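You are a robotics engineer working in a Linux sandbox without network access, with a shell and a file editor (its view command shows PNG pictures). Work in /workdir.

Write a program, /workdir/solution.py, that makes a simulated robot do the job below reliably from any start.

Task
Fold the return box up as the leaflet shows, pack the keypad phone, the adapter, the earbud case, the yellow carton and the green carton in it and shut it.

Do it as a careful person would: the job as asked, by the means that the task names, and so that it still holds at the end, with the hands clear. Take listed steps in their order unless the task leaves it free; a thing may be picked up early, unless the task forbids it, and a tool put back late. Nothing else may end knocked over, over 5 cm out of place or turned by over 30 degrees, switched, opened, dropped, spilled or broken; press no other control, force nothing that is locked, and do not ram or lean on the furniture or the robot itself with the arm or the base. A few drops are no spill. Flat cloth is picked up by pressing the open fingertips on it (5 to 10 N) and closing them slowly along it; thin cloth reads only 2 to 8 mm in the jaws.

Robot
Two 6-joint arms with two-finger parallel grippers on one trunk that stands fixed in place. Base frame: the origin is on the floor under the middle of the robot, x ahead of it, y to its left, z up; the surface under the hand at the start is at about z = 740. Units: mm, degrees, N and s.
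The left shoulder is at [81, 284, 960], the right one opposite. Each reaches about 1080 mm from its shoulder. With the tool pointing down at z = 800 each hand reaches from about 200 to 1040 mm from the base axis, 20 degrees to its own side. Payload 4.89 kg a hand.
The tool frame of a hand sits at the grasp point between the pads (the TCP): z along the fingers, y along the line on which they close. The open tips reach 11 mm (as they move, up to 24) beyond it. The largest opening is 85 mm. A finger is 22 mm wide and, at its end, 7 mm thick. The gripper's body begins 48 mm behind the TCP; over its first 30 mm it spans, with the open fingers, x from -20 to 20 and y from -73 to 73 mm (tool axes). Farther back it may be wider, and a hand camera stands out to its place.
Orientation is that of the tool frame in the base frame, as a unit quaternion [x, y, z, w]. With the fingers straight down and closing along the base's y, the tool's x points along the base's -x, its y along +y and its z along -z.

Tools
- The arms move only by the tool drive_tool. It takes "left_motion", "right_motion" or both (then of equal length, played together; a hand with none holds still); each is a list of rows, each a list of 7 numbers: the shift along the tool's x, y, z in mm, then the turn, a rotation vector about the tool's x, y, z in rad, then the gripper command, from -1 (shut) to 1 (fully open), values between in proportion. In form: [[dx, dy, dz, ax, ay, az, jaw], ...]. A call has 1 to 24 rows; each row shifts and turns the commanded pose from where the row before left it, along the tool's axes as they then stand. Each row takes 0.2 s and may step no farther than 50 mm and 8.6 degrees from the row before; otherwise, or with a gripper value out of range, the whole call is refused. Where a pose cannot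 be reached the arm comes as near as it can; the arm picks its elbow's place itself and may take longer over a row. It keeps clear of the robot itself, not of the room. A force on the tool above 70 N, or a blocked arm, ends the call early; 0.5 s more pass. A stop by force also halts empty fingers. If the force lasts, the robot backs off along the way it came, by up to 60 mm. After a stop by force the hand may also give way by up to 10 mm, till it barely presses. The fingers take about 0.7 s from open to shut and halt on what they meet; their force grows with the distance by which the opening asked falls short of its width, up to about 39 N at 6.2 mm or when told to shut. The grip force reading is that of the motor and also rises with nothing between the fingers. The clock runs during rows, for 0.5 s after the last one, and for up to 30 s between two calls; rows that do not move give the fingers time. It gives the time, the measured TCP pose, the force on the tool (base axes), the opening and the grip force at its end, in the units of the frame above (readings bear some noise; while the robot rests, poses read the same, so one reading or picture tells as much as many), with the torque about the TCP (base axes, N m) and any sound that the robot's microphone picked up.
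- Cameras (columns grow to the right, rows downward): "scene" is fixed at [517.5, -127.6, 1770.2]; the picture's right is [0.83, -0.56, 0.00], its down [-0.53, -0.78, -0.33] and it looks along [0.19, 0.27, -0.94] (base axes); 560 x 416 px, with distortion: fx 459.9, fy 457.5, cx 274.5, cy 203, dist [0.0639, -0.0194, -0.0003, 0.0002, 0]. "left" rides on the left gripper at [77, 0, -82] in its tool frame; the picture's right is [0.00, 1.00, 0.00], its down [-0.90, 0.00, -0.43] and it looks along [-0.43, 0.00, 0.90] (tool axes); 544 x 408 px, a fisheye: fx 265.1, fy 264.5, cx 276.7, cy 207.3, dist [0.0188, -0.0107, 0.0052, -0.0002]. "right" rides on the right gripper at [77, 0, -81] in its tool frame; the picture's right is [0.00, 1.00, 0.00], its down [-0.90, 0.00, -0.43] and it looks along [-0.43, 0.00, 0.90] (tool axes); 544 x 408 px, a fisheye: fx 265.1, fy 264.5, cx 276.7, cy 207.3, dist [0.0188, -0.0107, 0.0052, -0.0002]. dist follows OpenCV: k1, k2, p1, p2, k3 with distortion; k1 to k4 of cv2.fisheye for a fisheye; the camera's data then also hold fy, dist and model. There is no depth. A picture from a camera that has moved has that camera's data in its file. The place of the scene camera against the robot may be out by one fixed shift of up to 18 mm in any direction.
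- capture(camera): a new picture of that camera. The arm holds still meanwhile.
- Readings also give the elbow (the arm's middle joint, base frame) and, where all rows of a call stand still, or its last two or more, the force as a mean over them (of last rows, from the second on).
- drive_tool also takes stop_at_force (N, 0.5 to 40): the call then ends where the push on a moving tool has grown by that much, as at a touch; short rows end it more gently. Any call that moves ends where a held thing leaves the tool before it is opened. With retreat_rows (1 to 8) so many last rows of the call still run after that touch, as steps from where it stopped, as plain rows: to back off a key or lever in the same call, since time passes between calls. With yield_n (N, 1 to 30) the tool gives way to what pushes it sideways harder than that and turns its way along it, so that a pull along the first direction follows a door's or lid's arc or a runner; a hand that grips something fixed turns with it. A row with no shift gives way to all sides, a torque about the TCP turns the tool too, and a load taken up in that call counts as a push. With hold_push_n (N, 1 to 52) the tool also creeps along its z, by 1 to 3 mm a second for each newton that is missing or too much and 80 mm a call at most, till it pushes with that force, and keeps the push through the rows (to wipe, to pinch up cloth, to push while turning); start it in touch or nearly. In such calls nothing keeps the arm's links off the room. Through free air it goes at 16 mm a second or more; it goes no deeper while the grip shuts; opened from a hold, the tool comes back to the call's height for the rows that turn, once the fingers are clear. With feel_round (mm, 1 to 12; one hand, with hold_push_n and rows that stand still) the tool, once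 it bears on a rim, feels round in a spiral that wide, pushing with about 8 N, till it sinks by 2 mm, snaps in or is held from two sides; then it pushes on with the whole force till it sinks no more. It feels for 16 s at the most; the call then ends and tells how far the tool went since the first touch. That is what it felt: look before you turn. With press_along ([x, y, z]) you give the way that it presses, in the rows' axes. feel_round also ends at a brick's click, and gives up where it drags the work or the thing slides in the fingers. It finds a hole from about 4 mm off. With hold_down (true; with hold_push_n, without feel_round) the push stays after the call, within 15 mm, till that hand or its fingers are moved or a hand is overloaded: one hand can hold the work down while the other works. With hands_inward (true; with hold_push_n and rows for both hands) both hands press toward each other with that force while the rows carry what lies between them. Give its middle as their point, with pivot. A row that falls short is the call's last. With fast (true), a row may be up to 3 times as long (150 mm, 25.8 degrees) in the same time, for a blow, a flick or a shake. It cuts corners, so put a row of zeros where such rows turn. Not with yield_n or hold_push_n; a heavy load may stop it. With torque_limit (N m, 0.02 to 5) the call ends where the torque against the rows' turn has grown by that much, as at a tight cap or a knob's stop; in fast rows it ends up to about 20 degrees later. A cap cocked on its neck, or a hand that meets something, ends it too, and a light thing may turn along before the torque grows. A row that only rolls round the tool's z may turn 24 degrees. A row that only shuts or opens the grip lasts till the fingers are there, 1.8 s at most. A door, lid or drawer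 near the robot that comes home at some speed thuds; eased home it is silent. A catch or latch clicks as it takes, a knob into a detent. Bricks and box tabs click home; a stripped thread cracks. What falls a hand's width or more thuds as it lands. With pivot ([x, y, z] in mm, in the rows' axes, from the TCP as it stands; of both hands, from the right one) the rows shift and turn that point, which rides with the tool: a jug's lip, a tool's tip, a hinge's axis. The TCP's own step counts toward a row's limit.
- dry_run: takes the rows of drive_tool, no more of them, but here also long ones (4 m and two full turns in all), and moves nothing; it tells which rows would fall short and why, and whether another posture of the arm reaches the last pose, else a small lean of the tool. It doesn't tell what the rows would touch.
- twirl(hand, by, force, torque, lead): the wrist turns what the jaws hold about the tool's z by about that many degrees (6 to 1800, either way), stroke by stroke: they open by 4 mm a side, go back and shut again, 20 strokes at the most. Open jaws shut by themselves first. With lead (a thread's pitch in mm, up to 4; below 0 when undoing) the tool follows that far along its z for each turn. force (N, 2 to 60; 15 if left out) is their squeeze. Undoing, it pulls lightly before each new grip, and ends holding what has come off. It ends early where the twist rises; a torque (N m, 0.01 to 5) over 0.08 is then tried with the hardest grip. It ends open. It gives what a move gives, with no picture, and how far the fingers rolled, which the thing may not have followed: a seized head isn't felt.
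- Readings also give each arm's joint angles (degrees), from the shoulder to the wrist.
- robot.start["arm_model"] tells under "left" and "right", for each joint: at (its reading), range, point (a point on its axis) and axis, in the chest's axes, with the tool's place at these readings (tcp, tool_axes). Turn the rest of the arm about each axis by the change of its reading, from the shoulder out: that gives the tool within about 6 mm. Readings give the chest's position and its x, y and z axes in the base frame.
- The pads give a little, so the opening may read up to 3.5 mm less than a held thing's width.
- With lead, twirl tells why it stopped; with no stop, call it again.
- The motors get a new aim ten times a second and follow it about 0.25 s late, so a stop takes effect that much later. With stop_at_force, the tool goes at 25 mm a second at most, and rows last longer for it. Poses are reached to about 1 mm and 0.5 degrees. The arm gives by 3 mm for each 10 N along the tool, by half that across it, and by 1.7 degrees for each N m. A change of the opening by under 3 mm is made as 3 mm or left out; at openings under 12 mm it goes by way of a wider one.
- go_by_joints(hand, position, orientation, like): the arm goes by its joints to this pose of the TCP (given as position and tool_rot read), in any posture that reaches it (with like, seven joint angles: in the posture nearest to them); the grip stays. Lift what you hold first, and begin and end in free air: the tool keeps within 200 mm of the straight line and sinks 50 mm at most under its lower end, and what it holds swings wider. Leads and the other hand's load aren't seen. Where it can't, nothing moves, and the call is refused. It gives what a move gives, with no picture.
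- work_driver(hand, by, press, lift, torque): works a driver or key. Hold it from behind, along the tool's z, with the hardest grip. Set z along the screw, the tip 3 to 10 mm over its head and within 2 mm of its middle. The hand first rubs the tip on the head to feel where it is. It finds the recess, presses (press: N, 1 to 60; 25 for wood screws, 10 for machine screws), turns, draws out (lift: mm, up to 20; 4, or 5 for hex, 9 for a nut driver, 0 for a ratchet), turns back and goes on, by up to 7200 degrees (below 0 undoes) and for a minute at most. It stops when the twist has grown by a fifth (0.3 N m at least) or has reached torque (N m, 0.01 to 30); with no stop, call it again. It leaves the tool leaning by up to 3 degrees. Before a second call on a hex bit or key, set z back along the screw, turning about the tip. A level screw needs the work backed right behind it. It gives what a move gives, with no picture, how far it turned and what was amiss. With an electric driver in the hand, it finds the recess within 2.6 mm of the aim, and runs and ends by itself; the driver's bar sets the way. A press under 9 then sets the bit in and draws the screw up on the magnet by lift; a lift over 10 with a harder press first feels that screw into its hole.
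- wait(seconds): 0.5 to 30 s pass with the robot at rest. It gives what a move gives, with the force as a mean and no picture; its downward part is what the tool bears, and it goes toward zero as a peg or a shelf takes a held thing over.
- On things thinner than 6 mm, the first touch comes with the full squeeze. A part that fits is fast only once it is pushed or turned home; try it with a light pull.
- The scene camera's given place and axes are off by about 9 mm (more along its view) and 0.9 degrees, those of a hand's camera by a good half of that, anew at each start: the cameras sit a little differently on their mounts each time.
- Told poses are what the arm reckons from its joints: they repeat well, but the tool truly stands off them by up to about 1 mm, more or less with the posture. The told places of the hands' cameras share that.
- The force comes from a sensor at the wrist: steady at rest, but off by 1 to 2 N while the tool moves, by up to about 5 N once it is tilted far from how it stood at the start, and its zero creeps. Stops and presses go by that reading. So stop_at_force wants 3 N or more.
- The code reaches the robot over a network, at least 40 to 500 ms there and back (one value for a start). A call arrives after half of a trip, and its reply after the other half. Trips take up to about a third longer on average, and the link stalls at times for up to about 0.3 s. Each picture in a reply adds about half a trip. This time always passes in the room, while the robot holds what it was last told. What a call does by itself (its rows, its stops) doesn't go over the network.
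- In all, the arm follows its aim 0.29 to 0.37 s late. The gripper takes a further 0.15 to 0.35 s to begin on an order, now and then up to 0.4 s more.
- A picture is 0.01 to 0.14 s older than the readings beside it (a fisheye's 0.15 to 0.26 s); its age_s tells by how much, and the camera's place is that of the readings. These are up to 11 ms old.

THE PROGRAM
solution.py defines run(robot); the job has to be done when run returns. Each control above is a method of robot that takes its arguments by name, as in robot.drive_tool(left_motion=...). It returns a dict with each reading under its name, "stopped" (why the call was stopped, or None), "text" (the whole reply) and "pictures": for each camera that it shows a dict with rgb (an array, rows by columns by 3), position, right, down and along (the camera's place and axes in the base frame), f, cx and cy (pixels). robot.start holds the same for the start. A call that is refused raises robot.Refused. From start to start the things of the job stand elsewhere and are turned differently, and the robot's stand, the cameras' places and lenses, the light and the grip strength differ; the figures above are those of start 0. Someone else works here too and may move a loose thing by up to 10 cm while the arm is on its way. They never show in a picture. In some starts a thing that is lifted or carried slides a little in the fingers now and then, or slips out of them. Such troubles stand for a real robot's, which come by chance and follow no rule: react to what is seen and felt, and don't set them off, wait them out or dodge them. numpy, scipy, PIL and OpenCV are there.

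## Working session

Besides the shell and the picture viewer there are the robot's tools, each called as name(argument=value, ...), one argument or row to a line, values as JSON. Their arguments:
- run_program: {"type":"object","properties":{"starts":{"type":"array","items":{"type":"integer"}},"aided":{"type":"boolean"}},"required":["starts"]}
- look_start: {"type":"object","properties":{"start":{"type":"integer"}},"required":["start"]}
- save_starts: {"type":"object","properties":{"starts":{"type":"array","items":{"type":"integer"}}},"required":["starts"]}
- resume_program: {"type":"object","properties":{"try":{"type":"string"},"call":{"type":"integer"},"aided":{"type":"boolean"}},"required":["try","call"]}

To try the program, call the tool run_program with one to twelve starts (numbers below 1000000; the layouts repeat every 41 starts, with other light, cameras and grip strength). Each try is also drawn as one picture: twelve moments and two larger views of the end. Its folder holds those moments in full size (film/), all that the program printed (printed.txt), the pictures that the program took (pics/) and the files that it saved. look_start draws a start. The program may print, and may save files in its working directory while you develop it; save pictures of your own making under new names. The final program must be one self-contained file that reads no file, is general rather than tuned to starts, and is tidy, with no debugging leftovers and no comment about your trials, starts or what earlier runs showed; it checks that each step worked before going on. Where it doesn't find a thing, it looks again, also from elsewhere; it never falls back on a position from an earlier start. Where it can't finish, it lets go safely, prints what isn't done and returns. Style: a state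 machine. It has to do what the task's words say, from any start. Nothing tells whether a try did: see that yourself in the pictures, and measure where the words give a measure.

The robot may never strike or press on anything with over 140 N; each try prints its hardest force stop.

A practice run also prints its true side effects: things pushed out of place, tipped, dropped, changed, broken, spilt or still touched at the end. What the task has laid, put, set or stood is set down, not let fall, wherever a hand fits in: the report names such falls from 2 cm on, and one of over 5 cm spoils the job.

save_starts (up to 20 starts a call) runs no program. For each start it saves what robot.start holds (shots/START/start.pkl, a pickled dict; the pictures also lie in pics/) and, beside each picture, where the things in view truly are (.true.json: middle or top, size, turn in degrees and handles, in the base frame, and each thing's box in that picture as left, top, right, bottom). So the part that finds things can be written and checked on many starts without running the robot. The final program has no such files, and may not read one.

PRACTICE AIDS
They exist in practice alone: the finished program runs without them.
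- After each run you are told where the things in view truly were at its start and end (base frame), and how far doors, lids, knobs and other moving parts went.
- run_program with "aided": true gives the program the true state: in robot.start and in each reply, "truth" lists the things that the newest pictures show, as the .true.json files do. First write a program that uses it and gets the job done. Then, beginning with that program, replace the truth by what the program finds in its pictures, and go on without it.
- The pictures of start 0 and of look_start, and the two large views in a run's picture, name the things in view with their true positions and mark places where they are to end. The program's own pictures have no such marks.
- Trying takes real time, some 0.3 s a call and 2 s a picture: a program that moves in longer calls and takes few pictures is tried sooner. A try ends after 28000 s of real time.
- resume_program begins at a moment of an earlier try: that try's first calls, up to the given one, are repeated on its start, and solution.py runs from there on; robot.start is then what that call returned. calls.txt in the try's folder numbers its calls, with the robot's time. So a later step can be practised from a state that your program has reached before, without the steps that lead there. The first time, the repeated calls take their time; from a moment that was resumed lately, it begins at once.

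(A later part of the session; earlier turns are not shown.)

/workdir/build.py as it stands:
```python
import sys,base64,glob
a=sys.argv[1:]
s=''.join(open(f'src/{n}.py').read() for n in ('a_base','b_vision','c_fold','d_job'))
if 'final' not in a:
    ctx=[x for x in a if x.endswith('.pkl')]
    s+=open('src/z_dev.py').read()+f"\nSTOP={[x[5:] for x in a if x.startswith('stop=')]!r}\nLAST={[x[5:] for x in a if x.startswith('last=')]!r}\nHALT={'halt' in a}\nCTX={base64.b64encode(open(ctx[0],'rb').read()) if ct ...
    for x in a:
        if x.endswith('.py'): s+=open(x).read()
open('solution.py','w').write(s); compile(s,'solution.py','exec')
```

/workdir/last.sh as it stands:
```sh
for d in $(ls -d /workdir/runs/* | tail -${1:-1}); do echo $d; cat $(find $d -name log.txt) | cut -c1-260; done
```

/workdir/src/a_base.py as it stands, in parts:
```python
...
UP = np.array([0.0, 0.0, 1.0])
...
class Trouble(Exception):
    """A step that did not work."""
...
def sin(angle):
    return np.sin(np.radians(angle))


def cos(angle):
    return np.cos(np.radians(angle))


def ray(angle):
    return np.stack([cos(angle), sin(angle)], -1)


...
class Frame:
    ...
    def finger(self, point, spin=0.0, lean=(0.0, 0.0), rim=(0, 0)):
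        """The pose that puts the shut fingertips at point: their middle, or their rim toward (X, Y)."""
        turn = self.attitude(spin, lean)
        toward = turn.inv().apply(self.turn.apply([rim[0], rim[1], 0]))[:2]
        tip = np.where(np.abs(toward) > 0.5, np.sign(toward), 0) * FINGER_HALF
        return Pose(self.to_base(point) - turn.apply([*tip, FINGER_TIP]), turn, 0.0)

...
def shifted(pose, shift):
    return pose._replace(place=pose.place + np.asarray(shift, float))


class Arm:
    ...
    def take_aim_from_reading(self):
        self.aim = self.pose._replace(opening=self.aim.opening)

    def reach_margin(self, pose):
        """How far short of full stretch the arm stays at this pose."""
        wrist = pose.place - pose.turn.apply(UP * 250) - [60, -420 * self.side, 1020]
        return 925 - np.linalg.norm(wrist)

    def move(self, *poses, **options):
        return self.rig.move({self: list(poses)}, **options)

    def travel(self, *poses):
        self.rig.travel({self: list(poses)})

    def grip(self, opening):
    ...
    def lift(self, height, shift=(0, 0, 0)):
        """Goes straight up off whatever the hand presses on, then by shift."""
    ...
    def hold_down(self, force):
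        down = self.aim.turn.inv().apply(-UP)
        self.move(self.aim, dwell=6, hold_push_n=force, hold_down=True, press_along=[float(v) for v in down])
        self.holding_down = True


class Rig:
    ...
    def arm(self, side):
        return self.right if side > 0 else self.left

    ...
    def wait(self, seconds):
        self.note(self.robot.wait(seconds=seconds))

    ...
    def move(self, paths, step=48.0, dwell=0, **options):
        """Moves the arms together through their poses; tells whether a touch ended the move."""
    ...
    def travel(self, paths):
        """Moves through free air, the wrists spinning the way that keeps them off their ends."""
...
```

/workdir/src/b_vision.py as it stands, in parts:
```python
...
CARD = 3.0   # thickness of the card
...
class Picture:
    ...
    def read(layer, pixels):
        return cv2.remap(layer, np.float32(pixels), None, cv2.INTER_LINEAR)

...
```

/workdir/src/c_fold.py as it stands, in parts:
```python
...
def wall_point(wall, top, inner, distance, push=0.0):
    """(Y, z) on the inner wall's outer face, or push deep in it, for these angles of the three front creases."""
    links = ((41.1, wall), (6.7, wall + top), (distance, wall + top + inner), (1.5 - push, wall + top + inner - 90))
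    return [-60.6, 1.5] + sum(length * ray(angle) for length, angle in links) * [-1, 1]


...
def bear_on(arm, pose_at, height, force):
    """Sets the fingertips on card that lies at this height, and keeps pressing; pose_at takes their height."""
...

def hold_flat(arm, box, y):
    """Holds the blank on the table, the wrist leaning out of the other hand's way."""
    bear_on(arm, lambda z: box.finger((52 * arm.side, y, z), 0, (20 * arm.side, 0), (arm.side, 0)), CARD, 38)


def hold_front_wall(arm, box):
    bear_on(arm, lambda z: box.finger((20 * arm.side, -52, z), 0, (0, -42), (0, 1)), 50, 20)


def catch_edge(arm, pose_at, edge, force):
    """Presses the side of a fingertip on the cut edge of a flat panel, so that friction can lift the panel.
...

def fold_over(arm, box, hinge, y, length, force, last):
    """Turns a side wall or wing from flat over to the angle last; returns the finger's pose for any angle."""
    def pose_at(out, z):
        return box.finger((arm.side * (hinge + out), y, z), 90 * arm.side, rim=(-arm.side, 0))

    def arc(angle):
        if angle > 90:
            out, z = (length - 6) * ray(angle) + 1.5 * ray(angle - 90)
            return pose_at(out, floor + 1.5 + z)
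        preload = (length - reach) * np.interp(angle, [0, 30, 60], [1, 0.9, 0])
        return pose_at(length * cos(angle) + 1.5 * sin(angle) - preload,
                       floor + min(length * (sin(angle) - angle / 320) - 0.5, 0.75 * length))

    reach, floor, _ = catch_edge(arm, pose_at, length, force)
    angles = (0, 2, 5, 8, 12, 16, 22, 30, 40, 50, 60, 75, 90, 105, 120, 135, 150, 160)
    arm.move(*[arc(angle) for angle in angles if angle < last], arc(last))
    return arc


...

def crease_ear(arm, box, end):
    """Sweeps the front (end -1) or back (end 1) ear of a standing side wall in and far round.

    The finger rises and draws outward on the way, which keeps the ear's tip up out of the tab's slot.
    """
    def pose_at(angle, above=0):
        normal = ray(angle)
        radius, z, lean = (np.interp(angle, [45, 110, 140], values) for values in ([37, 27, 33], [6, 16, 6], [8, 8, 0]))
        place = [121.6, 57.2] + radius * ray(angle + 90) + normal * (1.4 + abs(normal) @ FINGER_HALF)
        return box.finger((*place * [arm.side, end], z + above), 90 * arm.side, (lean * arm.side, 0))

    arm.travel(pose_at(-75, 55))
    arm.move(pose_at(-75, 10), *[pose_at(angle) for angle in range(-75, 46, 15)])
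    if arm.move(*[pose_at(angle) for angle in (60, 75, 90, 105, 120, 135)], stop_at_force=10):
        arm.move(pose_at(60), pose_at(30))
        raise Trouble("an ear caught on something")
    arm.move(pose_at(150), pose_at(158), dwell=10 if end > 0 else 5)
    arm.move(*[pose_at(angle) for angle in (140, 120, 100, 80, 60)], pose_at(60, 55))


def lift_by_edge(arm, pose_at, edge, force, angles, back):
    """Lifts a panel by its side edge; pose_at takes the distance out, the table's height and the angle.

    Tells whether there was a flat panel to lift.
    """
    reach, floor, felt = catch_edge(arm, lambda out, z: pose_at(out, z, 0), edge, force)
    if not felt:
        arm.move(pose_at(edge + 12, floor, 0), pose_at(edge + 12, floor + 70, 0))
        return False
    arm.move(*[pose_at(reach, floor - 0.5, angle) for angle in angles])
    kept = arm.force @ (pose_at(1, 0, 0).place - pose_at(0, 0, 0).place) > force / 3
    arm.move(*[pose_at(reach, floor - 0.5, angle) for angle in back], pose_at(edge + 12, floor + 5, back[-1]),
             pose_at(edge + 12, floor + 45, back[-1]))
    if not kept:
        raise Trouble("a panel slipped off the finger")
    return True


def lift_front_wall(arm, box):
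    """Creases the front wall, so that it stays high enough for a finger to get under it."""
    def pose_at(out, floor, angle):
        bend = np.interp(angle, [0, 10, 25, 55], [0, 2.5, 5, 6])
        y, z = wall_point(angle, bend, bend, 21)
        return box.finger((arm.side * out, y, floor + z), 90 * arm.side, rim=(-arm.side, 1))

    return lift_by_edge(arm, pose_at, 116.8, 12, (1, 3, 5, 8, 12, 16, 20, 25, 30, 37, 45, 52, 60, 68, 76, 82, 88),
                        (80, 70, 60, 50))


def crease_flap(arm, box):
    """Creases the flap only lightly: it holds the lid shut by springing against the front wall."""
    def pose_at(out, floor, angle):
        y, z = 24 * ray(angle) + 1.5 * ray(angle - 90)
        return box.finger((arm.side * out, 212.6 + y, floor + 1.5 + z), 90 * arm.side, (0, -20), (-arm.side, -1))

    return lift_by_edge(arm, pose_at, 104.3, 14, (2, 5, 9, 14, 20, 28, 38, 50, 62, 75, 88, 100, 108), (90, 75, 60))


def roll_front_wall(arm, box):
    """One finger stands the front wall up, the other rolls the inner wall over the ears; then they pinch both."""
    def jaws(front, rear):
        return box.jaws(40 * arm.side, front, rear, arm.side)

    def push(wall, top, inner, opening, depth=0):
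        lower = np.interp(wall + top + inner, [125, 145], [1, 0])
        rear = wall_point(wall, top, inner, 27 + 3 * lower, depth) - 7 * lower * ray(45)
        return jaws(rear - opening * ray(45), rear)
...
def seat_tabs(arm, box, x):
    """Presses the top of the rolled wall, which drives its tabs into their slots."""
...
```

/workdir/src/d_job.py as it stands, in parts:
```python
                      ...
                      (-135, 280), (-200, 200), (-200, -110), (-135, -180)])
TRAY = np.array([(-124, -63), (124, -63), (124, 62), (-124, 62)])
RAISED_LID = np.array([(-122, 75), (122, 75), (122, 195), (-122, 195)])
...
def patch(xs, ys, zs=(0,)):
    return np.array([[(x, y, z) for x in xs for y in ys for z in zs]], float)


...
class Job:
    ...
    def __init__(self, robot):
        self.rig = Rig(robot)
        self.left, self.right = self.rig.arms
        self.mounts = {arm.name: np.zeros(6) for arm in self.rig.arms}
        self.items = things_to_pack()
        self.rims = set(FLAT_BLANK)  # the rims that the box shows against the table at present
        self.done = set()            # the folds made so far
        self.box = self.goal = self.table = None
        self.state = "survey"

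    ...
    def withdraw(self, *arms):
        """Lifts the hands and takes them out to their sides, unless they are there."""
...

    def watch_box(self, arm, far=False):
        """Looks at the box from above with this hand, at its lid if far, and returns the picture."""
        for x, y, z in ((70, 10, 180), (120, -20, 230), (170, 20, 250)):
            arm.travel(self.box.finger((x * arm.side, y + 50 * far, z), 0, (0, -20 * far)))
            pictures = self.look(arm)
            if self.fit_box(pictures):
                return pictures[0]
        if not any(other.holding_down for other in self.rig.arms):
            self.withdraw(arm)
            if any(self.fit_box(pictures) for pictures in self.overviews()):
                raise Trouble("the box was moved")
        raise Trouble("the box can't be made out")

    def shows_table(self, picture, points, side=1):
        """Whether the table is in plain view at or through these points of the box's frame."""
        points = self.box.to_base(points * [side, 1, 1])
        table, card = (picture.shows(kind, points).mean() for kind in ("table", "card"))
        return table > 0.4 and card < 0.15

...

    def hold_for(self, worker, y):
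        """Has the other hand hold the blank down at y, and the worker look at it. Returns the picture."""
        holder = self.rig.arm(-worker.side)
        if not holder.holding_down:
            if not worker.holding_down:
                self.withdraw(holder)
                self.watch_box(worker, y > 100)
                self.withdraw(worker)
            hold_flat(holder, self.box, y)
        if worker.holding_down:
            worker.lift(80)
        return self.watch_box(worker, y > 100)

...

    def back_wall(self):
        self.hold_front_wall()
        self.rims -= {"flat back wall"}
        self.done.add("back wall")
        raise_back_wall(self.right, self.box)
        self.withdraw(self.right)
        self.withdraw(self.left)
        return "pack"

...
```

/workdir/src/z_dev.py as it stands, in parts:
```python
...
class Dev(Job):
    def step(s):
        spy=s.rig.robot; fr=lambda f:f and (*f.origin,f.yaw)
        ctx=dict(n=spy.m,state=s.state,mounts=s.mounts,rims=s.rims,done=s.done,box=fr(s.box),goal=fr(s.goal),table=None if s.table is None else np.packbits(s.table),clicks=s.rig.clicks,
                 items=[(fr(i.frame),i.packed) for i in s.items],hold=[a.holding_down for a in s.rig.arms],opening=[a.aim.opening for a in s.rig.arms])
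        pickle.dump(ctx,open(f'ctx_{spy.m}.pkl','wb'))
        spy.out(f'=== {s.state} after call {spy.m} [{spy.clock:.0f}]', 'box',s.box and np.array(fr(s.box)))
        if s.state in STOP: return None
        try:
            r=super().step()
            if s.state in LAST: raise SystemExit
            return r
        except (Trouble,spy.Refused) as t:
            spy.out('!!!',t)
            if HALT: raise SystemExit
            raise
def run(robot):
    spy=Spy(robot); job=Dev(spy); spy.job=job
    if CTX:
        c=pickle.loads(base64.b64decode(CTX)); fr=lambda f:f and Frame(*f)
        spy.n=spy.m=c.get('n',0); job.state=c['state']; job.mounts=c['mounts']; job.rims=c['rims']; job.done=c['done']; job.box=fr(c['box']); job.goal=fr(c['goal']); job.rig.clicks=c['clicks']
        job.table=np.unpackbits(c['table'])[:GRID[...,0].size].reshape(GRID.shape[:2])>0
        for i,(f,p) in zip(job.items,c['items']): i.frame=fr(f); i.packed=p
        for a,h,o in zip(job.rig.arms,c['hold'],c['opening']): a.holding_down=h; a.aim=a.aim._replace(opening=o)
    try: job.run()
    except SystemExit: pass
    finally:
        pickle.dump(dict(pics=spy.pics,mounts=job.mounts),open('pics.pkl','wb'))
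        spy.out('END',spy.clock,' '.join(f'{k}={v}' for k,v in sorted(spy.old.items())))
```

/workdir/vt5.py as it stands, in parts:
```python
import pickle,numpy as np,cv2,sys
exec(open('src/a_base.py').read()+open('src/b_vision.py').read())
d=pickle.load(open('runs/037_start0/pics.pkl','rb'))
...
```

```bash
cd /workdir && bash last.sh | grep -v -E "bear_on|look|withdraw"
```

```text
/workdir/runs/043_start0
=== ears after call 108 [0] box [715.1 2.1 740.0 -90.2]
109 [198] watch_box  l[-70.1 9.5 204.1] F[-0.0 0.1 -0.7] w0  
112 [203] crease_ear  l[-163.2 56.2 84.9] F[-0.2 -0.2 0.2] w0  LBE=-39 LS=91
113 [206] crease_ear  l[-108.6 93.3 29.2] F[-1.4 0.3 0.0] w0  LBE=44
114 [210] crease_ear  l[-89.2 44.2 31.3] F[0.2 0.5 0.1] w0  LBE=138 LS=87
115 [213] crease_ear  l[-96.0 31.5 30.1] F[0.7 0.3 0.3] w0  LBE=159 LFE=-39
116 [215] crease_ear  l[-101.2 85.6 86.7] F[-0.2 -0.1 0.2] w0  LBE=88 LS=83
117 [218] crease_ear  l[-163.8 -56.3 84.6] F[0.1 -0.2 0.1] w0  
118 [220] crease_ear  l[-108.2 -93.4 29.7] F[-1.5 -0.4 0.3] w0  LFE=44 LS=86
119 [224] crease_ear  l[-90.0 -44.5 32.0] F[0.3 -0.5 0.3] w0  LFE=137
120 [227] crease_ear  l[-96.5 -32.1 30.3] F[0.4 -0.2 0.2] w0  LFE=159
121 [229] crease_ear  l[-102.4 -86.1 87.4] F[-0.4 -0.3 -0.2] w0  LFE=86 LS=83
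125 [238] hold_down  l[-53.7 10.5 25.5] F[-4.1 -10.5 38.5] w0  
126 [239] lift  r[54.6 8.4 85.9] F[0.0 -0.4 -0.8] w0  
127 [241] watch_box  r[69.4 10.4 203.8] F[0.3 -0.2 -0.1] w0  
130 [246] crease_ear  r[163.1 56.3 86.1] F[-0.2 -0.1 0.7] w0  
131 [249] crease_ear  r[108.6 93.0 30.0] F[1.2 0.3 -0.1] w0  RBE=47
132 [252] crease_ear  r[89.3 44.4 32.3] F[0.2 1.5 0.4] w0  RBE=136 RS=88
133 [255] crease_ear  r[95.7 32.0 30.0] F[-0.4 1.0 0.3] w0  RBE=155
134 [258] crease_ear  r[101.8 86.0 87.2] F[0.5 -0.3 -0.4] w0  RBE=86 RS=83
135 [260] crease_ear  r[163.7 -56.7 85.4] F[0.1 -0.4 0.5] w0  
136 [262] crease_ear  r[108.8 -93.7 29.6] F[1.2 -1.1 0.5] w0  RFE=46 RS=87
137 [266] crease_ear  r[89.2 -44.2 31.2] F[0.2 -1.0 0.8] w0  RFE=133 RS=85
138 [268] crease_ear  r[96.0 -31.9 29.8] F[-0.6 -0.2 0.5] w0  RFE=154
139 [270] crease_ear  r[101.6 -85.9 87.2] F[0.1 0.1 -0.3] w0  RFE=83 RS=83
=== front_wall after call 139 [270] box [716.4 1.1 740.0 -90.0]
140 [274] watch_box  r[69.6 10.4 203.6] F[0.4 -0.4 -0.4] w0  
143 [279] catch_edge  r[135.6 -135.7 93.5] F[-0.0 0.3 1.0] w0  
144 [280] catch_edge  r[135.6 -136.5 46.2] F[0.1 0.2 0.8] w0  
145 [282] catch_edge  r[135.3 -136.2 23.7] F[-1.5 -0.4 2.5] w0 stopped in row 
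146 [283] catch_edge  r[130.5 -136.5 23.5] F[1.7 0.3 2.0] w0  
147 [285] catch_edge  r[127.6 -136.3 23.4] F[14.0 -1.5 2.7] w0  
148 [289] lift_by_edge  r[127.2 -66.6 95.1] F[13.1 -3.8 7.4] w0  FW=82 IW=4 LFE=88 RFE=88 WT=6 box[-0.1 1.1]-1.0
149 [291] lift_by_edge  r[139.6 -108.9 124.5] F[0.6 0.4 0.2] w0  FW=39 IW=1 LFE=86 RFE=83 WT=1 box[-0.1 1.1]-1.0
150 [293] roll_front_wall  r[41.0 -177.3 91.4] F[1.5 -1.2 1.2] w14   box[-0.1 1.1]-1.0
151 [295] roll_front_wall  r[40.3 -161.4 33.8] F[1.1 -1.8 2.0] w14   box[-0.1 1.1]-1.0
152 [297] roll_front_wall  r[40.1 -63.1 63.9] F[2.0 -5.9 6.7] w40  FW=93 IW=13 LFE=118 RFE=119 WT=38 box[-0.1 1.1]-1.0
153 [299] roll_front_wall  r[39.9 -62.7 55.6] F[0.8 -1.0 9.0] w46  LFE=104 RFE=105 WT=49 box[-0.1 1.1]-1.0
154 [301] roll_front_wall  r[40.2 -59.9 52.9] F[0.9 0.6 7.5] w38  FW=88 LFE=96 LS=85 RFE=96 RS=85 WT=75 box[-0.1 1.1]-1.0
155 [302] roll_front_wall  r[40.0 -57.8 50.8] F[2.8 -0.3 7.2] w35  IW=11 LFE=92 LS=89 RFE=91 RS=89 WT=91 box[-0.1 1.1]-1.0
156 [304] roll_front_wall  r[40.0 -55.6 50.7] F[0.7 -0.1 8.3] w31  IW=14 LFE=90 WT=98 box[-0.1 1.1]-1.0
157 [306] roll_front_wall  r[39.9 -53.0 50.3] F[-2.0 -1.1 2.0] w28 stopped in row 1 (right hand): the held thing left the tool; the commanded pose is now the measured one IW=24 box[-0.1 1.1]-1.0
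158 [307] roll_front_wall  r[39.9 -53.1 50.2] F[1.5 0.4 9.2] w28  RFE=89 box[-0.1 1.1]-1.0
159 [308] roll_front_wall  r[40.0 -52.0 48.9] F[0.3 1.8 8.8] w24  IW=37 box[-0.1 1.1]-1.0
160 [311] roll_front_wall  r[39.6 -47.8 32.2] F[-0.0 0.8 8.2] w29  IW=50 box[-0.1 1.1]-1.0
161 [313] roll_front_wall  r[39.8 -50.3 31.1] F[1.8 2.5 5.5] w24  IW=60 box[-0.1 1.1]-1.0
162 [315] roll_front_wall  r[40.0 -52.1 31.2] F[0.6 4.1 4.0] w21  IW=74 WT=88 box[-0.1 1.1]-1.0
163 [317] roll_front_wall  r[39.8 -53.2 31.3] F[0.7 5.7 3.6] w18  IW=85 WT=81 box[-0.1 1.1]-1.0
164 [319] roll_front_wall  r[40.1 -56.3 31.7] F[-0.5 4.5 4.3] w12  FW=90 IW=106 WT=70 box[-0.1 1.1]-1.0
165 [321] roll_front_wall  r[39.9 -57.1 31.6] F[0.4 1.4 5.3] w10  IW=110 box[-0.1 1.1]-1.0
166 [324] grip  r[39.9 -57.0 31.7] F[0.6 0.2 0.5] w30  IW=102 WT=76 box[-0.1 1.1]-1.0
167 [325] roll_front_wall  r[40.0 -58.5 94.3] F[0.2 -0.2 0.0] w30   box[-0.1 1.1]-1.0
168 [327] seat_tabs  r[55.3 -52.3 93.9] F[0.4 0.0 0.2] w0  WT=78 box[-0.1 1.1]-1.0
169 [328] seat_tabs  r[54.5 -52.1 79.8] F[0.4 -0.1 0.9] w0   box[-0.1 1.1]-1.0
170 [330] seat_tabs  r[55.2 -52.6 68.1] F[0.4 0.0 1.0] w0 heard: click, click | stopped in row IW=97 WT=82 box[-0.1 1.1]-1.0
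171 [331] seat_tabs  r[55.1 -52.3 94.5] F[0.2 -0.1 0.3] w0   box[-0.1 1.1]-1.0
172 [334] watch_box  r[69.7 10.5 204.1] F[0.7 0.1 0.5] w0   box[-0.1 1.1]-1.0
175 [338] lift  l[-52.3 4.9 87.1] F[-1.0 -0.3 0.6] w0  
179 [345] hold_down  l[-54.1 160.4 25.7] F[-3.5 -12.5 37.7] w0  
=== flap after call 179 [345] box [720.2 2.4 740.0 -90.9]
180 [347] watch_box  r[69.9 51.9 202.9] F[0.2 -0.1 0.8] w0  
183 [352] catch_edge  r[122.9 233.7 95.6] F[0.2 -0.6 1.7] w0  
184 [353] catch_edge  r[121.9 236.1 47.0] F[0.1 -0.2 1.3] w0  
185 [356] catch_edge  r[122.8 236.1 23.1] F[0.6 -0.1 1.6] w0 stopped in row 
186 [357] catch_edge  r[117.8 236.2 23.0] F[2.9 -0.4 4.0] w0  
187 [358] catch_edge  r[113.7 236.1 23.0] F[11.8 -2.4 3.9] w0  
188 [360] catch_edge  r[113.3 236.5 23.0] F[13.6 -0.2 4.0] w0  
189 [364] lift_by_edge  r[107.9 205.7 46.3] F[0.6 0.0 0.5] w0   box[1.7 0.5]0.9
190 [366] lift_by_edge  r[128.0 225.0 88.4] F[0.1 -0.6 0.5] w0   box[1.7 0.5]0.9
!!! a panel slipped off the finger
END 365.7 FW=90 IW=97 LBE=88 LFE=90 LS=89 RBE=86 RFE=89 RS=89 WT=82
```

```bash
cd /workdir && grep -n "^def " prim.py | tr '\n' ' '; grep -n -A24 "^def flap" prim.py | tail -60
```

```text
3:def hold(b,sx,x=50,y=0,tilt=20,force=38): 9:def unhold(b,sx,z=70): 12:def side(b,sx,top=158): 30:def ear(b,sx,sy,top=158,z=12,dwell=0): 39:def catch(b,h,Q,edge,want=7): 53:def chain(a,be,d): 57:def front1(b,x=25): 76:def two(b,h,x,lo,up): 81:def front2(b,x=25): 95:def hold1(b,sx,x=55,y=10,tilt=20,force=38,cam=-1): 102:def front_side(b,sx=1,d=21,want=9): 113:def roll(b,x=25,sx=1): 131:def brace(b,sx,y=10,force=38,xo=121.5,w=80,cam=1): 139:def chain3(a,w,i,d,push=0): 143:def roll(b,x=40,sx=1,d=27): 159:def start_no(): 162:def side(b,sx,top=135,force=0,dwell=0,r=34): 179:def ear(b,sx,sy,top=158,z=14,dwell=0): 188:def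 roll(b,x=40,sx=1,d=27): 204:def roll(b,x=40,sx=1,d=27): 222:def press_at(b,h,x,y,tilt=20,force=38,lean=None): 231:def fold_flat(b,h,hinge,out,L,want,cam=1,top=160,force=15,dwell=3): 245:def drag(b,h,d,x=40): 253:def back_up(b,sx=1,Yg=168,top=92,dwell=15): 267:def lidpt(a,l,d): 270:def press_top(b,h,x,tilt=50,force=25): 276:def shut(b,x=50): 293:def horn(b,x=-55,tilt=22,force=20,over=-48.5): 299:def shut(b,x=60): 317:def fold_flat(b,h,hinge,out,L,want,cam=1,top=180,dwell=3): 329:def top_hold(b,h,x,tilt=30,force=20): 335:def back_up(b,sx=1,Yg=168,top=90,dwell=10): 349:def shut(b,x=50,d=30): 377:def shut(b,x=10,xl=-15): 404:def shut2(b,x=5,xl=0,d=40): 
```

```bash
cd /workdir && sed -n 317,328p prim.py; cat > e1.py <<'E'
def crease_flap(arm, box, force=18, lean=(22,-10)):
    def pose_at(out, z):
        return box.finger((85 * arm.side, 212.6 + out, z), 0, lean, (1, -1))
    length=33.4
    def arc(angle):
        if angle > 90:
            out, z = (length - 6) * ray(angle) + 1.5 * ray(angle - 90)
            return pose_at(out, floor + 1.5 + z)
        preload = (length - reach) * np.interp(angle, [0, 30, 60], [1, 0.9, 0])
        return pose_at(length * cos(angle) + 1.5 * sin(angle) - preload,
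                       floor + min(length * (sin(angle) - angle / 320) - 0.5, 0.75 * length))
    print(arm.reach_margin(pose_at(40,0)))
    reach, floor, _ = catch_edge(arm, pose_at, length, force)
    for a in (2,5,8,12,16,22,30,40,50,60,75,90,105):
        arm.move(arc(a)); 
    arm.move(arc(90),arc(70),arc(50),shifted(arc(50),UP*50))
    arm.rig.wait(3); arm.rig.robot.capture(camera='scene')
E
python build.py halt last=flap runs/043_start0/ctx_179.pkl e1.py
```

```text
def fold_flat(b,h,hinge,out,L,want,cam=1,top=180,dwell=3):
    hinge=np.array(hinge,float); o=np.array(out,float); r=L-6
    Q=lambda u,z:b.P((*(hinge+u*o),z),y=(cam*o[1],-cam*o[0],0),tip=(-11*cam,0,24),jaw=-1)
    e,z0,c=catch(b,h,Q,L,want); pre=L-c
    def arc(a):
        t=rad(a)
        if a<=90: return Q(L*np.cos(t)+1.5*np.sin(t)-pre*np.interp(a,[0,30,60],[1,.9,0]),z0+min(L*np.sin(t)-.5-a/8*L/40,L*.75))
        return Q(r*np.cos(t)+1.5*np.sin(t),z0+1.5+r*np.sin(t)-1.5*np.cos(t))
    b.go('arc',**{h:[arc(a) for a in (0,2,5,8,12,16,22,30,40,50,60)]})
    b.go('arc',**{h:[arc(a) for a in (75,90,105,120,135,150,160) if a<top]+[arc(top)]},hold=int(dwell*5))
    T=[arc(a) for a in (150,135,120,100) if a<top]+[Q(8,45)]
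    b.go('rel',**{h:T})
```

resume_program(
  try="runs/043_start0",
  call=179,
  aided=true,
)

```text
start 0: the program ran to its end; ended at 379 s after 24 calls; force stops 0; side effects: return box lid is still touched; picture: runs/044_start0/film.png
truly, at the start (base frame, mm): return box middle [745.0, 21.0, 741.0], turned -62.0 degrees; keypad phone middle [725.0, -237.0, 748.0], turned -172.0 degrees; return box inside top [747.0, 22.0, 743.0], turned -62.0 degrees; adapter middle [917.0, 323.0, 749.0], turned 62.0 degrees; earbud case middle [616.0, 369.0, 749.0], turned 32.0 degrees; yellow carton middle [919.0, -208.0, 749.0], turned -59.0 degrees; green carton middle [785.0, 379.0, 748.0], turned 162.0 degrees; return box right front ear middle [740.0, -143.0, 741.0], turned to 0.0 degrees (shut 90.0, open 0.0); return box inner wall middle [632.0, -40.0, 741.0], turned to -0.0 degrees (shut 90.0, open 0.0); return box wall top middle [653.0, -29.0, 741.0], turned to -0.0 degrees (shut 90.0, open 0.0); return box front wall middle [674.0, -18.0, 741.0], turned to -0.0 degrees (shut 90.0, open 0.0); return box right side middle [813.0, -104.0, 741.0], turned to 0.0 degrees (shut 90.0, open 0.0); return box left back ear middle [748.0, 184.0, 741.0], turned to 0.0 degrees (shut 90.0, open 0.0); return box left lid wing middle [823.0, 213.0, 741.0], turned to 0.0 degrees (shut 90.0, open 0.0); return box left side middle [677.0, 146.0, 741.0], turned to 0.0 degrees (shut 90.0, open 0.0); return box left front ear middle [605.0, 106.0, 741.0], turned to 0.0 degrees (shut 90.0, open 0.0)
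truly, at the end (base frame, mm): return box middle [718.0, 3.0, 742.0], turned -92.0 degrees; keypad phone middle [744.0, -270.0, 748.0], turned -172.0 degrees; return box inside top [720.0, 3.0, 743.0], turned -92.0 degrees; adapter middle [917.0, 323.0, 749.0], turned 62.0 degrees; earbud case middle [616.0, 369.0, 749.0], turned 32.0 degrees; yellow carton middle [898.0, -249.0, 749.0], turned -59.0 degrees; green carton middle [785.0, 379.0, 748.0], turned 162.0 degrees; return box lid middle [875.0, -2.0, 741.0], turned to 0.1 degrees (shut 90.0, open 0.0); return box left lid wing middle [881.0, 130.0, 742.0], turned to 0.6 degrees (shut 90.0, open 0.0); return box lid flap middle [947.0, -4.0, 743.0], turned to 4.8 degrees (shut 90.0, open 0.0); return box back wall middle [799.0, 1.0, 741.0], turned to -0.1 degrees (shut 90.0, open 0.0); return box left back ear middle [779.0, 99.0, 762.0], turned to 88.3 degrees (shut 90.0, open 0.0); return box right lid wing middle [874.0, -134.0, 741.0], turned to 0.1 degrees (shut 90.0, open 0.0); return box leaflet middle [1097.0, -48.0, 873.0], turned -96.0 degrees; return box left side middle [721.0, 124.0, 762.0], turned to 90.5 degrees (shut 90.0, open 0.0); return box right back ear middle [774.0, -97.0, 762.0], turned to 85.9 degrees (shut 90.0, open 0.0)
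truly, parts that move: return box right front ear turns from 90 (shut) to 0 (open) degrees: 0 at the start, -40.7 to 154.2 on the way, 89.5 at the end; return box inner wall turns from 90 (shut) to 0 (open) degrees: -0 at the start, -0 to 109.5 on the way, 96.9 at the end; return box wall top turns from 90 (shut) to 0 (open) degrees: -0 at the start, -0 to 98.3 on the way, 82 at the end; return box front wall turns from 90 (shut) to 0 (open) degrees: -0 at the start, -0 to 93.3 on the way, 89.3 at the end; return box right side turns from 90 (shut) to 0 (open) degrees: 0 at the start, 0 to 91.9 on the way, 90.5 at the end; return box left back ear turns from 90 (shut) to 0 (open) degrees: 0 at the start, -39.1 to 159.3 on the way, 88.3 at the end; return box left lid wing turns from 90 (shut) to 0 (open) degrees: 0 at the start, 0 to 0.6 on the way, 0.6 at the end; return box left side turns from 90 (shut) to 0 (open) degrees: 0 at the start, 0 to 91 on the way, 90.5 at the end
19.525704793328032
```

```bash
cd /workdir && bash last.sh | grep -v -E "bear_on|look|withdraw"
```

```text
/workdir/runs/044_start0
=== flap after call 179 [0] box [720.2 2.4 740.0 -90.9]
180 [347] watch_box  r[69.7 51.5 202.4] F[0.3 -0.1 0.8] w0  RS=90
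183 [351] catch_edge  r[87.9 259.0 95.0] F[0.1 -0.8 0.2] w0  
184 [352] catch_edge  r[87.7 259.7 49.0] F[0.0 -0.9 0.7] w0  
185 [354] catch_edge  r[88.3 259.8 24.3] F[0.2 -1.9 0.3] w0 stopped in row 
186 [356] catch_edge  r[88.2 254.8 24.3] F[-0.0 0.1 2.3] w0  
187 [357] catch_edge  r[89.6 249.9 24.8] F[-0.0 14.7 0.1] w0  
188 [358] crease_flap  r[89.5 249.7 25.3] F[2.1 13.3 -0.6] w0  LF=2
189 [359] crease_flap  r[89.6 249.7 26.0] F[1.5 11.4 -0.6] w0  
190 [360] crease_flap  r[89.7 249.8 26.6] F[1.1 10.9 -1.1] w0  LF=4
191 [362] crease_flap  r[89.5 249.4 28.9] F[2.2 12.4 -1.9] w0  LF=8
192 [363] crease_flap  r[89.9 248.9 30.3] F[1.8 12.1 -2.3] w0  LF=11
193 [364] crease_flap  r[90.0 248.3 32.6] F[0.8 12.8 -2.9] w0  LF=15
194 [365] crease_flap  r[90.1 246.3 36.2] F[1.3 13.3 -2.1] w0  LF=22 box[-1.0 -1.4]-1.1
195 [366] crease_flap  r[88.0 241.7 40.8] F[-0.2 -1.1 -0.1] w0  LF=5 box[-1.0 -1.4]-1.1
196 [367] crease_flap  r[87.5 239.7 44.0] F[0.0 -1.5 -0.4] w0   box[-1.0 -1.4]-1.1
197 [369] crease_flap  r[88.0 237.7 45.7] F[0.3 -1.5 -0.2] w0   box[-1.0 -1.4]-1.1
198 [370] crease_flap  r[88.1 229.0 47.1] F[-0.1 -1.0 0.4] w0   box[-1.0 -1.4]-1.1
199 [371] crease_flap  r[88.3 220.1 47.2] F[0.2 -0.9 0.2] w0   box[-1.0 -1.4]-1.1
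200 [372] crease_flap  r[88.4 213.7 51.2] F[-0.2 -1.2 0.1] w0   box[-1.0 -1.4]-1.1
201 [374] crease_flap  r[88.2 239.7 92.5] F[0.2 -1.2 0.1] w0   box[-1.0 -1.4]-1.1
202 [374] crease_flap   box[-1.0 -1.4]-1.1
203 [374] crease_flap scene1  box[-1.0 -1.4]-1.1
END 374.4 LBE=88 LF=5 LS=90 RBE=86 RS=90 WT=82
```

```bash
cd /workdir && python - <<'E'
s=open('e1.py').read()
s=s.replace('''    for a in (2,5,8,12,16,22,30,40,50,60,75,90,105):
        arm.move(arc(a)); 
''','''    arm.move(*[arc(a) for a in (2,5,8,12,16,22,27,32)],dwell=5)
    arm.move(pose_at(length+6,floor+12),pose_at(length+6,floor-0.3),step=8,dwell=2)
    arm.move(pose_at(reach,floor-0.3),step=3)
    for a in (5,12,22,30,40,50,60,75,90,105):
        arm.move(arc(a)); 
''')
open('e1.py','w').write(s)
E
python build.py halt last=flap runs/043_start0/ctx_179.pkl e1.py
```

```text
(no output)
```

resume_program(
  try="runs/043_start0",
  call=179,
  aided=true,
)

```text
start 0: the program ran to its end; ended at 384 s after 25 calls; force stops 0; side effects: return box lid is still touched; picture: runs/045_start0/film.png
truly, at the start (base frame, mm): return box middle [745.0, 21.0, 741.0], turned -62.0 degrees; keypad phone middle [725.0, -237.0, 748.0], turned -172.0 degrees; return box inside top [747.0, 22.0, 743.0], turned -62.0 degrees; adapter middle [917.0, 323.0, 749.0], turned 62.0 degrees; earbud case middle [616.0, 369.0, 749.0], turned 32.0 degrees; yellow carton middle [919.0, -208.0, 749.0], turned -59.0 degrees; green carton middle [785.0, 379.0, 748.0], turned 162.0 degrees; return box right front ear middle [740.0, -143.0, 741.0], turned to 0.0 degrees (shut 90.0, open 0.0); return box inner wall middle [632.0, -40.0, 741.0], turned to -0.0 degrees (shut 90.0, open 0.0); return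 box wall top middle [653.0, -29.0, 741.0], turned to -0.0 degrees (shut 90.0, open 0.0); return box front wall middle [674.0, -18.0, 741.0], turned to -0.0 degrees (shut 90.0, open 0.0); return box right side middle [813.0, -104.0, 741.0], turned to 0.0 degrees (shut 90.0, open 0.0); return box left back ear middle [748.0, 184.0, 741.0], turned to 0.0 degrees (shut 90.0, open 0.0); return box left lid wing middle [823.0, 213.0, 741.0], turned to 0.0 degrees (shut 90.0, open 0.0); return box left side middle [677.0, 146.0, 741.0], turned to 0.0 degrees (shut 90.0, open 0.0); return box left front ear middle [605.0, 106.0, 741.0], turned to 0.0 degrees (shut 90.0, open 0.0)
truly, at the end (base frame, mm): return box middle [717.0, 4.0, 742.0], turned -92.0 degrees; keypad phone middle [744.0, -270.0, 748.0], turned -172.0 degrees; return box inside top [719.0, 4.0, 743.0], turned -92.0 degrees; adapter middle [917.0, 323.0, 749.0], turned 62.0 degrees; earbud case middle [616.0, 369.0, 749.0], turned 32.0 degrees; yellow carton middle [898.0, -249.0, 749.0], turned -59.0 degrees; green carton middle [785.0, 379.0, 748.0], turned 162.0 degrees; return box lid middle [874.0, -2.0, 741.0], turned to 0.1 degrees (shut 90.0, open 0.0); return box left lid wing middle [882.0, 130.0, 742.0], turned to 0.6 degrees (shut 90.0, open 0.0); return box lid flap middle [941.0, -4.0, 753.0], turned to 46.8 degrees (shut 90.0, open 0.0); return box back wall middle [799.0, 1.0, 741.0], turned to -0.1 degrees (shut 90.0, open 0.0); return box left back ear middle [779.0, 100.0, 762.0], turned to 88.3 degrees (shut 90.0, open 0.0); return box right lid wing middle [872.0, -134.0, 741.0], turned to 0.2 degrees (shut 90.0, open 0.0); return box leaflet middle [1097.0, -48.0, 873.0], turned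 -96.0 degrees; return box left side middle [722.0, 125.0, 762.0], turned to 90.5 degrees (shut 90.0, open 0.0); return box right back ear middle [773.0, -96.0, 762.0], turned to 85.9 degrees (shut 90.0, open 0.0)
truly, parts that move: return box right front ear turns from 90 (shut) to 0 (open) degrees: 0 at the start, 0 to 0 on the way, 0 at the end; return box inner wall turns from 90 (shut) to 0 (open) degrees: -0 at the start, -0 to -0 on the way, -0 at the end; return box wall top turns from 90 (shut) to 0 (open) degrees: -0 at the start, -0 to 82 on the way, 82 at the end; return box front wall turns from 90 (shut) to 0 (open) degrees: -0 at the start, -0 to -0 on the way, -0 at the end; return box right side turns from 90 (shut) to 0 (open) degrees: 0 at the start, 0 to 90.5 on the way, 90.5 at the end; return box left back ear turns from 90 (shut) to 0 (open) degrees: 0 at the start, 0 to 88.4 on the way, 88.3 at the end; return box left lid wing turns from 90 (shut) to 0 (open) degrees: 0 at the start, 0 to 0.6 on the way, 0.6 at the end; return box left side turns from 90 (shut) to 0 (open) degrees: 0 at the start, 0 to 90.5 on the way, 90.5 at the end
19.611252719958884
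```

```bash
cd /workdir && bash last.sh | grep -v -E "bear_on|look|withdraw"
```

```text
/workdir/runs/045_start0
=== flap after call 179 [0] box [720.2 2.4 740.0 -90.9]
180 [347] watch_box  r[70.2 51.7 203.1] F[0.6 0.5 0.9] w0  RS=90
183 [351] catch_edge  r[88.2 259.5 96.1] F[-0.1 -1.5 0.1] w0  
184 [352] catch_edge  r[87.8 259.3 47.7] F[-0.4 -1.5 0.8] w0  
185 [354] catch_edge  r[88.2 259.3 24.4] F[0.2 -1.2 0.8] w0 stopped in row 
186 [356] catch_edge  r[88.1 254.5 24.3] F[-0.2 0.1 2.2] w0  
187 [357] catch_edge  r[89.3 249.7 25.1] F[0.4 14.0 -0.1] w0  
188 [358] catch_edge  r[89.6 248.7 25.1] F[1.9 15.8 0.2] w0   box[-1.1 -1.6]-1.1
189 [362] crease_flap  r[89.6 244.6 37.9] F[3.1 12.4 -1.5] w0  LF=23 box[-2.1 -2.6]-1.1
190 [364] crease_flap  r[87.5 258.6 24.2] F[-0.1 -2.0 1.9] w0  LF=7 box[-2.1 -2.6]-1.1
191 [366] crease_flap  r[88.3 248.0 25.6] F[-2.3 13.9 1.3] w0  LF=9 box[-2.1 -2.6]-1.1
192 [367] crease_flap  r[88.1 247.9 27.2] F[-0.3 12.2 0.0] w0  LF=11 box[-2.1 -2.6]-1.1
193 [368] crease_flap  r[88.0 247.4 29.7] F[0.3 10.8 -1.1] w0  LF=16 box[-2.1 -2.6]-1.1
194 [369] crease_flap  r[88.3 246.1 33.0] F[-0.3 11.6 -2.0] w0  LF=22 box[-2.1 -2.6]-1.1
195 [370] crease_flap  r[88.0 244.3 36.9] F[0.0 11.3 -1.2] w0  LF=30 box[-2.1 -2.6]-1.1
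196 [371] crease_flap  r[87.9 243.0 39.5] F[0.8 7.8 -1.9] w0  LF=35 box[-2.1 -2.6]-1.1
197 [372] crease_flap  r[88.1 241.4 42.4] F[0.2 6.3 -2.1] w0  LF=40 box[-2.1 -2.6]-1.1
198 [374] crease_flap  r[88.0 239.2 44.8] F[0.6 6.0 -1.9] w0  LF=46 box[-2.1 -2.6]-1.1
199 [375] crease_flap  r[87.9 232.5 50.3] F[-0.4 8.3 3.8] w0  LF=61 box[-2.1 -2.6]-1.1
200 [376] crease_flap  r[88.1 222.6 51.0] F[0.6 5.0 5.0] w0  LF=80 box[-2.1 -2.6]-1.1
201 [377] crease_flap  r[87.6 214.6 51.6] F[-0.6 4.0 -0.9] w0  LF=95 box[-2.1 -2.6]-1.1
202 [380] crease_flap  r[88.0 239.7 92.9] F[-0.4 -1.2 0.1] w0  LF=47 box[-2.1 -2.6]-1.1
203 [380] crease_flap   box[-2.1 -2.6]-1.1
204 [380] crease_flap scene1  box[-2.1 -2.6]-1.1
END 379.6 LBE=88 LF=47 LS=90 RBE=86 RS=90 WT=82
```

```bash
cd /workdir && python - <<'E'
p='src/c_fold.py'; s=open(p).read()
a=s.index("def hold_flat"); b=s.index("def hold_front_wall")
s=s[:a]+'''def hold_flat(arm, box, spot):
    """Holds the blank on the table at this spot of the arm's own half, the wrist leaning out of the other's way."""
    x, y = spot
    bear_on(arm, lambda z: box.finger((x * arm.side, y, z), 0, (20 * arm.side, 0), (arm.side, 0)), CARD, 40)


'''+s[b:]
a=s.index("def fold_over"); b=s.index("def crease_ear")
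s=s[:a]+'''def fold_over(arm, pose_at, length, force, last):
    """Turns a panel from flat over to the angle last; returns the finger's pose for any angle.

    pose_at takes the finger's distance from the crease and its height. A first small lift leaves
    the edge standing off the table, so that the finger then gets a safe hold under it.
    """
    def arc(angle):
        if angle > 90:
            out, z = (length - 6) * ray(angle) + 1.5 * ray(angle - 90)
            return pose_at(out, floor + 1.5 + z)
        preload = (length - reach) * np.interp(angle, [0, 30, 60], [1, 0.9, 0])
        return pose_at(length * cos(angle) + 1.5 * sin(angle) - preload,
                       floor + min(length * (sin(angle) - angle / 320) - 0.5, 0.75 * length))

    reach, floor, _ = catch_edge(arm, pose_at, length, force)
    arm.move(*[arc(angle) for angle in (0, 2, 5, 8, 12, 16, 22, 27, 32)], dwell=5)
    arm.move(pose_at(length + 6, floor + 12), pose_at(length + 6, floor - 0.3), pose_at(length + 2, floor - 0.3),
             arc(0), step=4)
    angles = (4, 10, 16, 22, 30, 40, 50, 60, 75, 90, 105, 120, 135, 150, 160)
    arm.move(*[arc(angle) for angle in angles if angle < last], arc(last))
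    return arc


def beside(arm, box, crease, y):
    """The finger's pose beside a side wall or wing, for a distance from its crease and a height."""
    return lambda out, z: box.finger((arm.side * (crease + out), y, z), 90 * arm.side, rim=(-arm.side, 0))


def crease_side(arm, box):
    """Presses the side wall far over, since it springs back by nearly half."""
    arc = fold_over(arm, beside(arm, box, 121.6, 0), 40.2, 9, 145)
    arm.hold_down(22)
    arm.rig.wait(3)
    arm.take_aim_from_reading()
    arm.holding_down = False
    arm.move(arc(135), arc(120), arc(100), shifted(arc(90), UP * 20), shifted(arc(60), UP * 35))


def crease_wing(arm, box):
    arc = fold_over(arm, beside(arm, box, 117.1, 162), 32.9, 11, 178)
    arm.move(arm.aim, dwell=15)
    arm.move(arc(150), arc(135), arc(120), arc(100), shifted(arc(80), UP * 25), shifted(arc(80), UP * 45))


def crease_flap(arm, box):
    """Creases the flap only lightly: it holds the lid shut by springing against the front wall."""
    def pose_at(out, z):
        return box.finger((75 * arm.side, 212.6 + out, z), 0, (22 * arm.side, -10), (arm.side, -1))

    arc = fold_over(arm, pose_at, 33.4, 15, 110)
    loaded = arm.force
    arm.move(arc(90), arc(70), arc(50), shifted(arc(35), UP * 15), shifted(arc(50), UP * 60))
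    if np.linalg.norm(loaded - arm.force) < 2.5:
        raise Trouble("the flap slipped off the finger")


'''+s[b:]
a=s.index("def lift_by_edge"); b=s.index("def roll_front_wall")
s=s[:a]+'''def lift_front_wall(arm, box):
    """Lifts the front wall by the inner wall's side edge, so that it stays high enough for a finger to get under it."""
    def pose_at(out, floor, angle=0):
        bend = np.interp(angle, [0, 10, 25, 55], [0, 2.5, 5, 6])
        y, z = wall_point(angle, bend, bend, 21)
        return box.finger((arm.side * out, y, floor + z), 90 * arm.side, rim=(-arm.side, 1))

    reach, floor, felt = catch_edge(arm, pose_at, 116.8, 12)
    if not felt:
        return arm.move(pose_at(130, floor), pose_at(130, floor + 70))
    angles = (1, 3, 5, 8, 12, 16, 20, 25, 30, 37, 45, 52, 60, 68, 76, 82, 88)
    arm.move(*[pose_at(reach, floor - 0.5, angle) for angle in angles])
    loaded = arm.force
    arm.move(*[pose_at(reach, floor - 0.5, angle) for angle in (80, 70, 60, 50)],
             pose_at(130, floor + 5, 50), pose_at(130, floor + 45, 50))
    if np.linalg.norm(loaded - arm.force) < 4:
        raise Trouble("the front wall slipped off the finger")


'''+s[b:]
open(p,'w').write(s)
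p='src/d_job.py'; s=open(p).read()
a=s.index("    def hold_for"); b=s.index("    def back_wall(self)")
s=s[:a]+'''    def hold_for(self, worker, spot):
        """Has the other hand hold the blank down at this spot, and the worker look at it. Returns the picture."""
        holder = self.rig.arm(-worker.side)
        if not (holder.holding_down and self.spot_held == spot):
            if holder.holding_down:
                holder.lift(80)
            elif not worker.holding_down:
                self.withdraw(holder)
                self.watch_box(worker, spot == ON_LID)
                self.withdraw(worker)
            if worker.holding_down:
                worker.lift(80)
            worker.travel(self.viewpoint(worker, spot == ON_LID))
            hold_flat(holder, self.box, spot)
            self.spot_held = spot
        return self.watch_box(worker, spot == ON_LID)

    def fold(self, name, worker, spot, crease, gone):
        """Makes a fold unless it is made; gone are points where the table shows once it is."""
        if (name, worker.side) not in self.done:
            self.hold_for(worker, spot)
            crease(worker, self.box)
            if not self.shows_table(self.watch_box(worker, spot == ON_LID), gone, worker.side):
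                raise Trouble(f"the {worker.name} {name} didn't stay folded")
            self.done.add((name, worker.side))

    def sides(self):
        self.rims = {"inner wall", "wing", "flap", "flat front wall", "flat back wall"}
        for arm in (self.right, self.left):
            self.fold("side", arm, ON_BOTTOM, crease_side, patch((140, 148, 156), range(-45, 46, 15)))
        return "ears"

    def ears(self):
        for arm in (self.left, self.right):
            if ("ears", arm.side) not in self.done:
                self.hold_for(arm, ON_BOTTOM)
                for end in (1, -1):
                    crease_ear(arm, self.box, end)
                self.done.add(("ears", arm.side))
        return "front_wall"

    def front_wall(self):
        self.hold_for(self.right, ON_BOTTOM)
        self.rims -= {"inner wall", "flat front wall"}
        lift_front_wall(self.right, self.box)
        roll_front_wall(self.right, self.box)
        for x in (55, 75, 20):
            if self.rig.clicks < 2:
                seat_tabs(self.right, self.box, x)
        if self.rig.clicks < 2:
            raise Trouble("the tabs didn't click home")
        self.rims |= {"raised front", "raised side"}
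        self.watch_box(self.right)
        return "flap"

    def flap(self):
        self.hold_for(self.right, ON_LID)
        self.rims -= {"flap"}
        crease_flap(self.right, self.box)
        return "wings"

    def wings(self):
        self.rims -= {"wing"}
        for arm in (self.right, self.left):
            self.fold("wing", arm, ON_LID, crease_wing, patch((136, 141, 146), range(150, 191, 10)))
        return "back_wall"

'''+s[b:]
s=s.replace('''    def watch_box(self, arm, far=False):
        """Looks at the box from above with this hand, at its lid if far, and returns the picture."""
        for x, y, z in ((70, 10, 180), (120, -20, 230), (170, 20, 250)):
            arm.travel(self.box.finger((x * arm.side, y + 50 * far, z), 0, (0, -20 * far)))
''','''    def viewpoint(self, arm, far, attempt=0):
        x, y, z = ((80, 10, 180), (120, -20, 230), (170, 20, 250))[attempt]
        return self.box.finger((x * arm.side, y + 50 * far, z), 0, (0, -20 * far))

    def watch_box(self, arm, far=False):
        """Looks at the box from above with this hand, at its lid if far, and returns the picture."""
        for attempt in range(3):
            arm.travel(self.viewpoint(arm, far, attempt))
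''')
s=s.replace("self.box = self.goal = self.table = None","self.box = self.goal = self.table = self.spot_held = None")
s=s.replace("TRAY = np.array","ON_BOTTOM, ON_LID = (52, 10), (20, 160)  # where a hand holds the blank down\nTRAY = np.array",1)
open(p,'w').write(s)
p='src/a_base.py'; s=open(p).read()
s=s.replace('''    def travel(self, *poses):
        self.rig.travel({self: list(poses)})
''','''    def travel(self, *poses):
        self.rig.travel({self: list(poses)})
''')
open(p,'w').write(s)
p='src/z_dev.py'; s=open(p).read()
s=s.replace("ctx=dict(n=spy.m,","ctx=dict(spot=s.spot_held,n=spy.m,").replace("job.state=c['state'];","job.spot_held=c.get('spot'); job.state=c['state'];")
open(p,'w').write(s)
E
python build.py halt runs/043_start0/ctx_179.pkl
```

```text
(no output)
```

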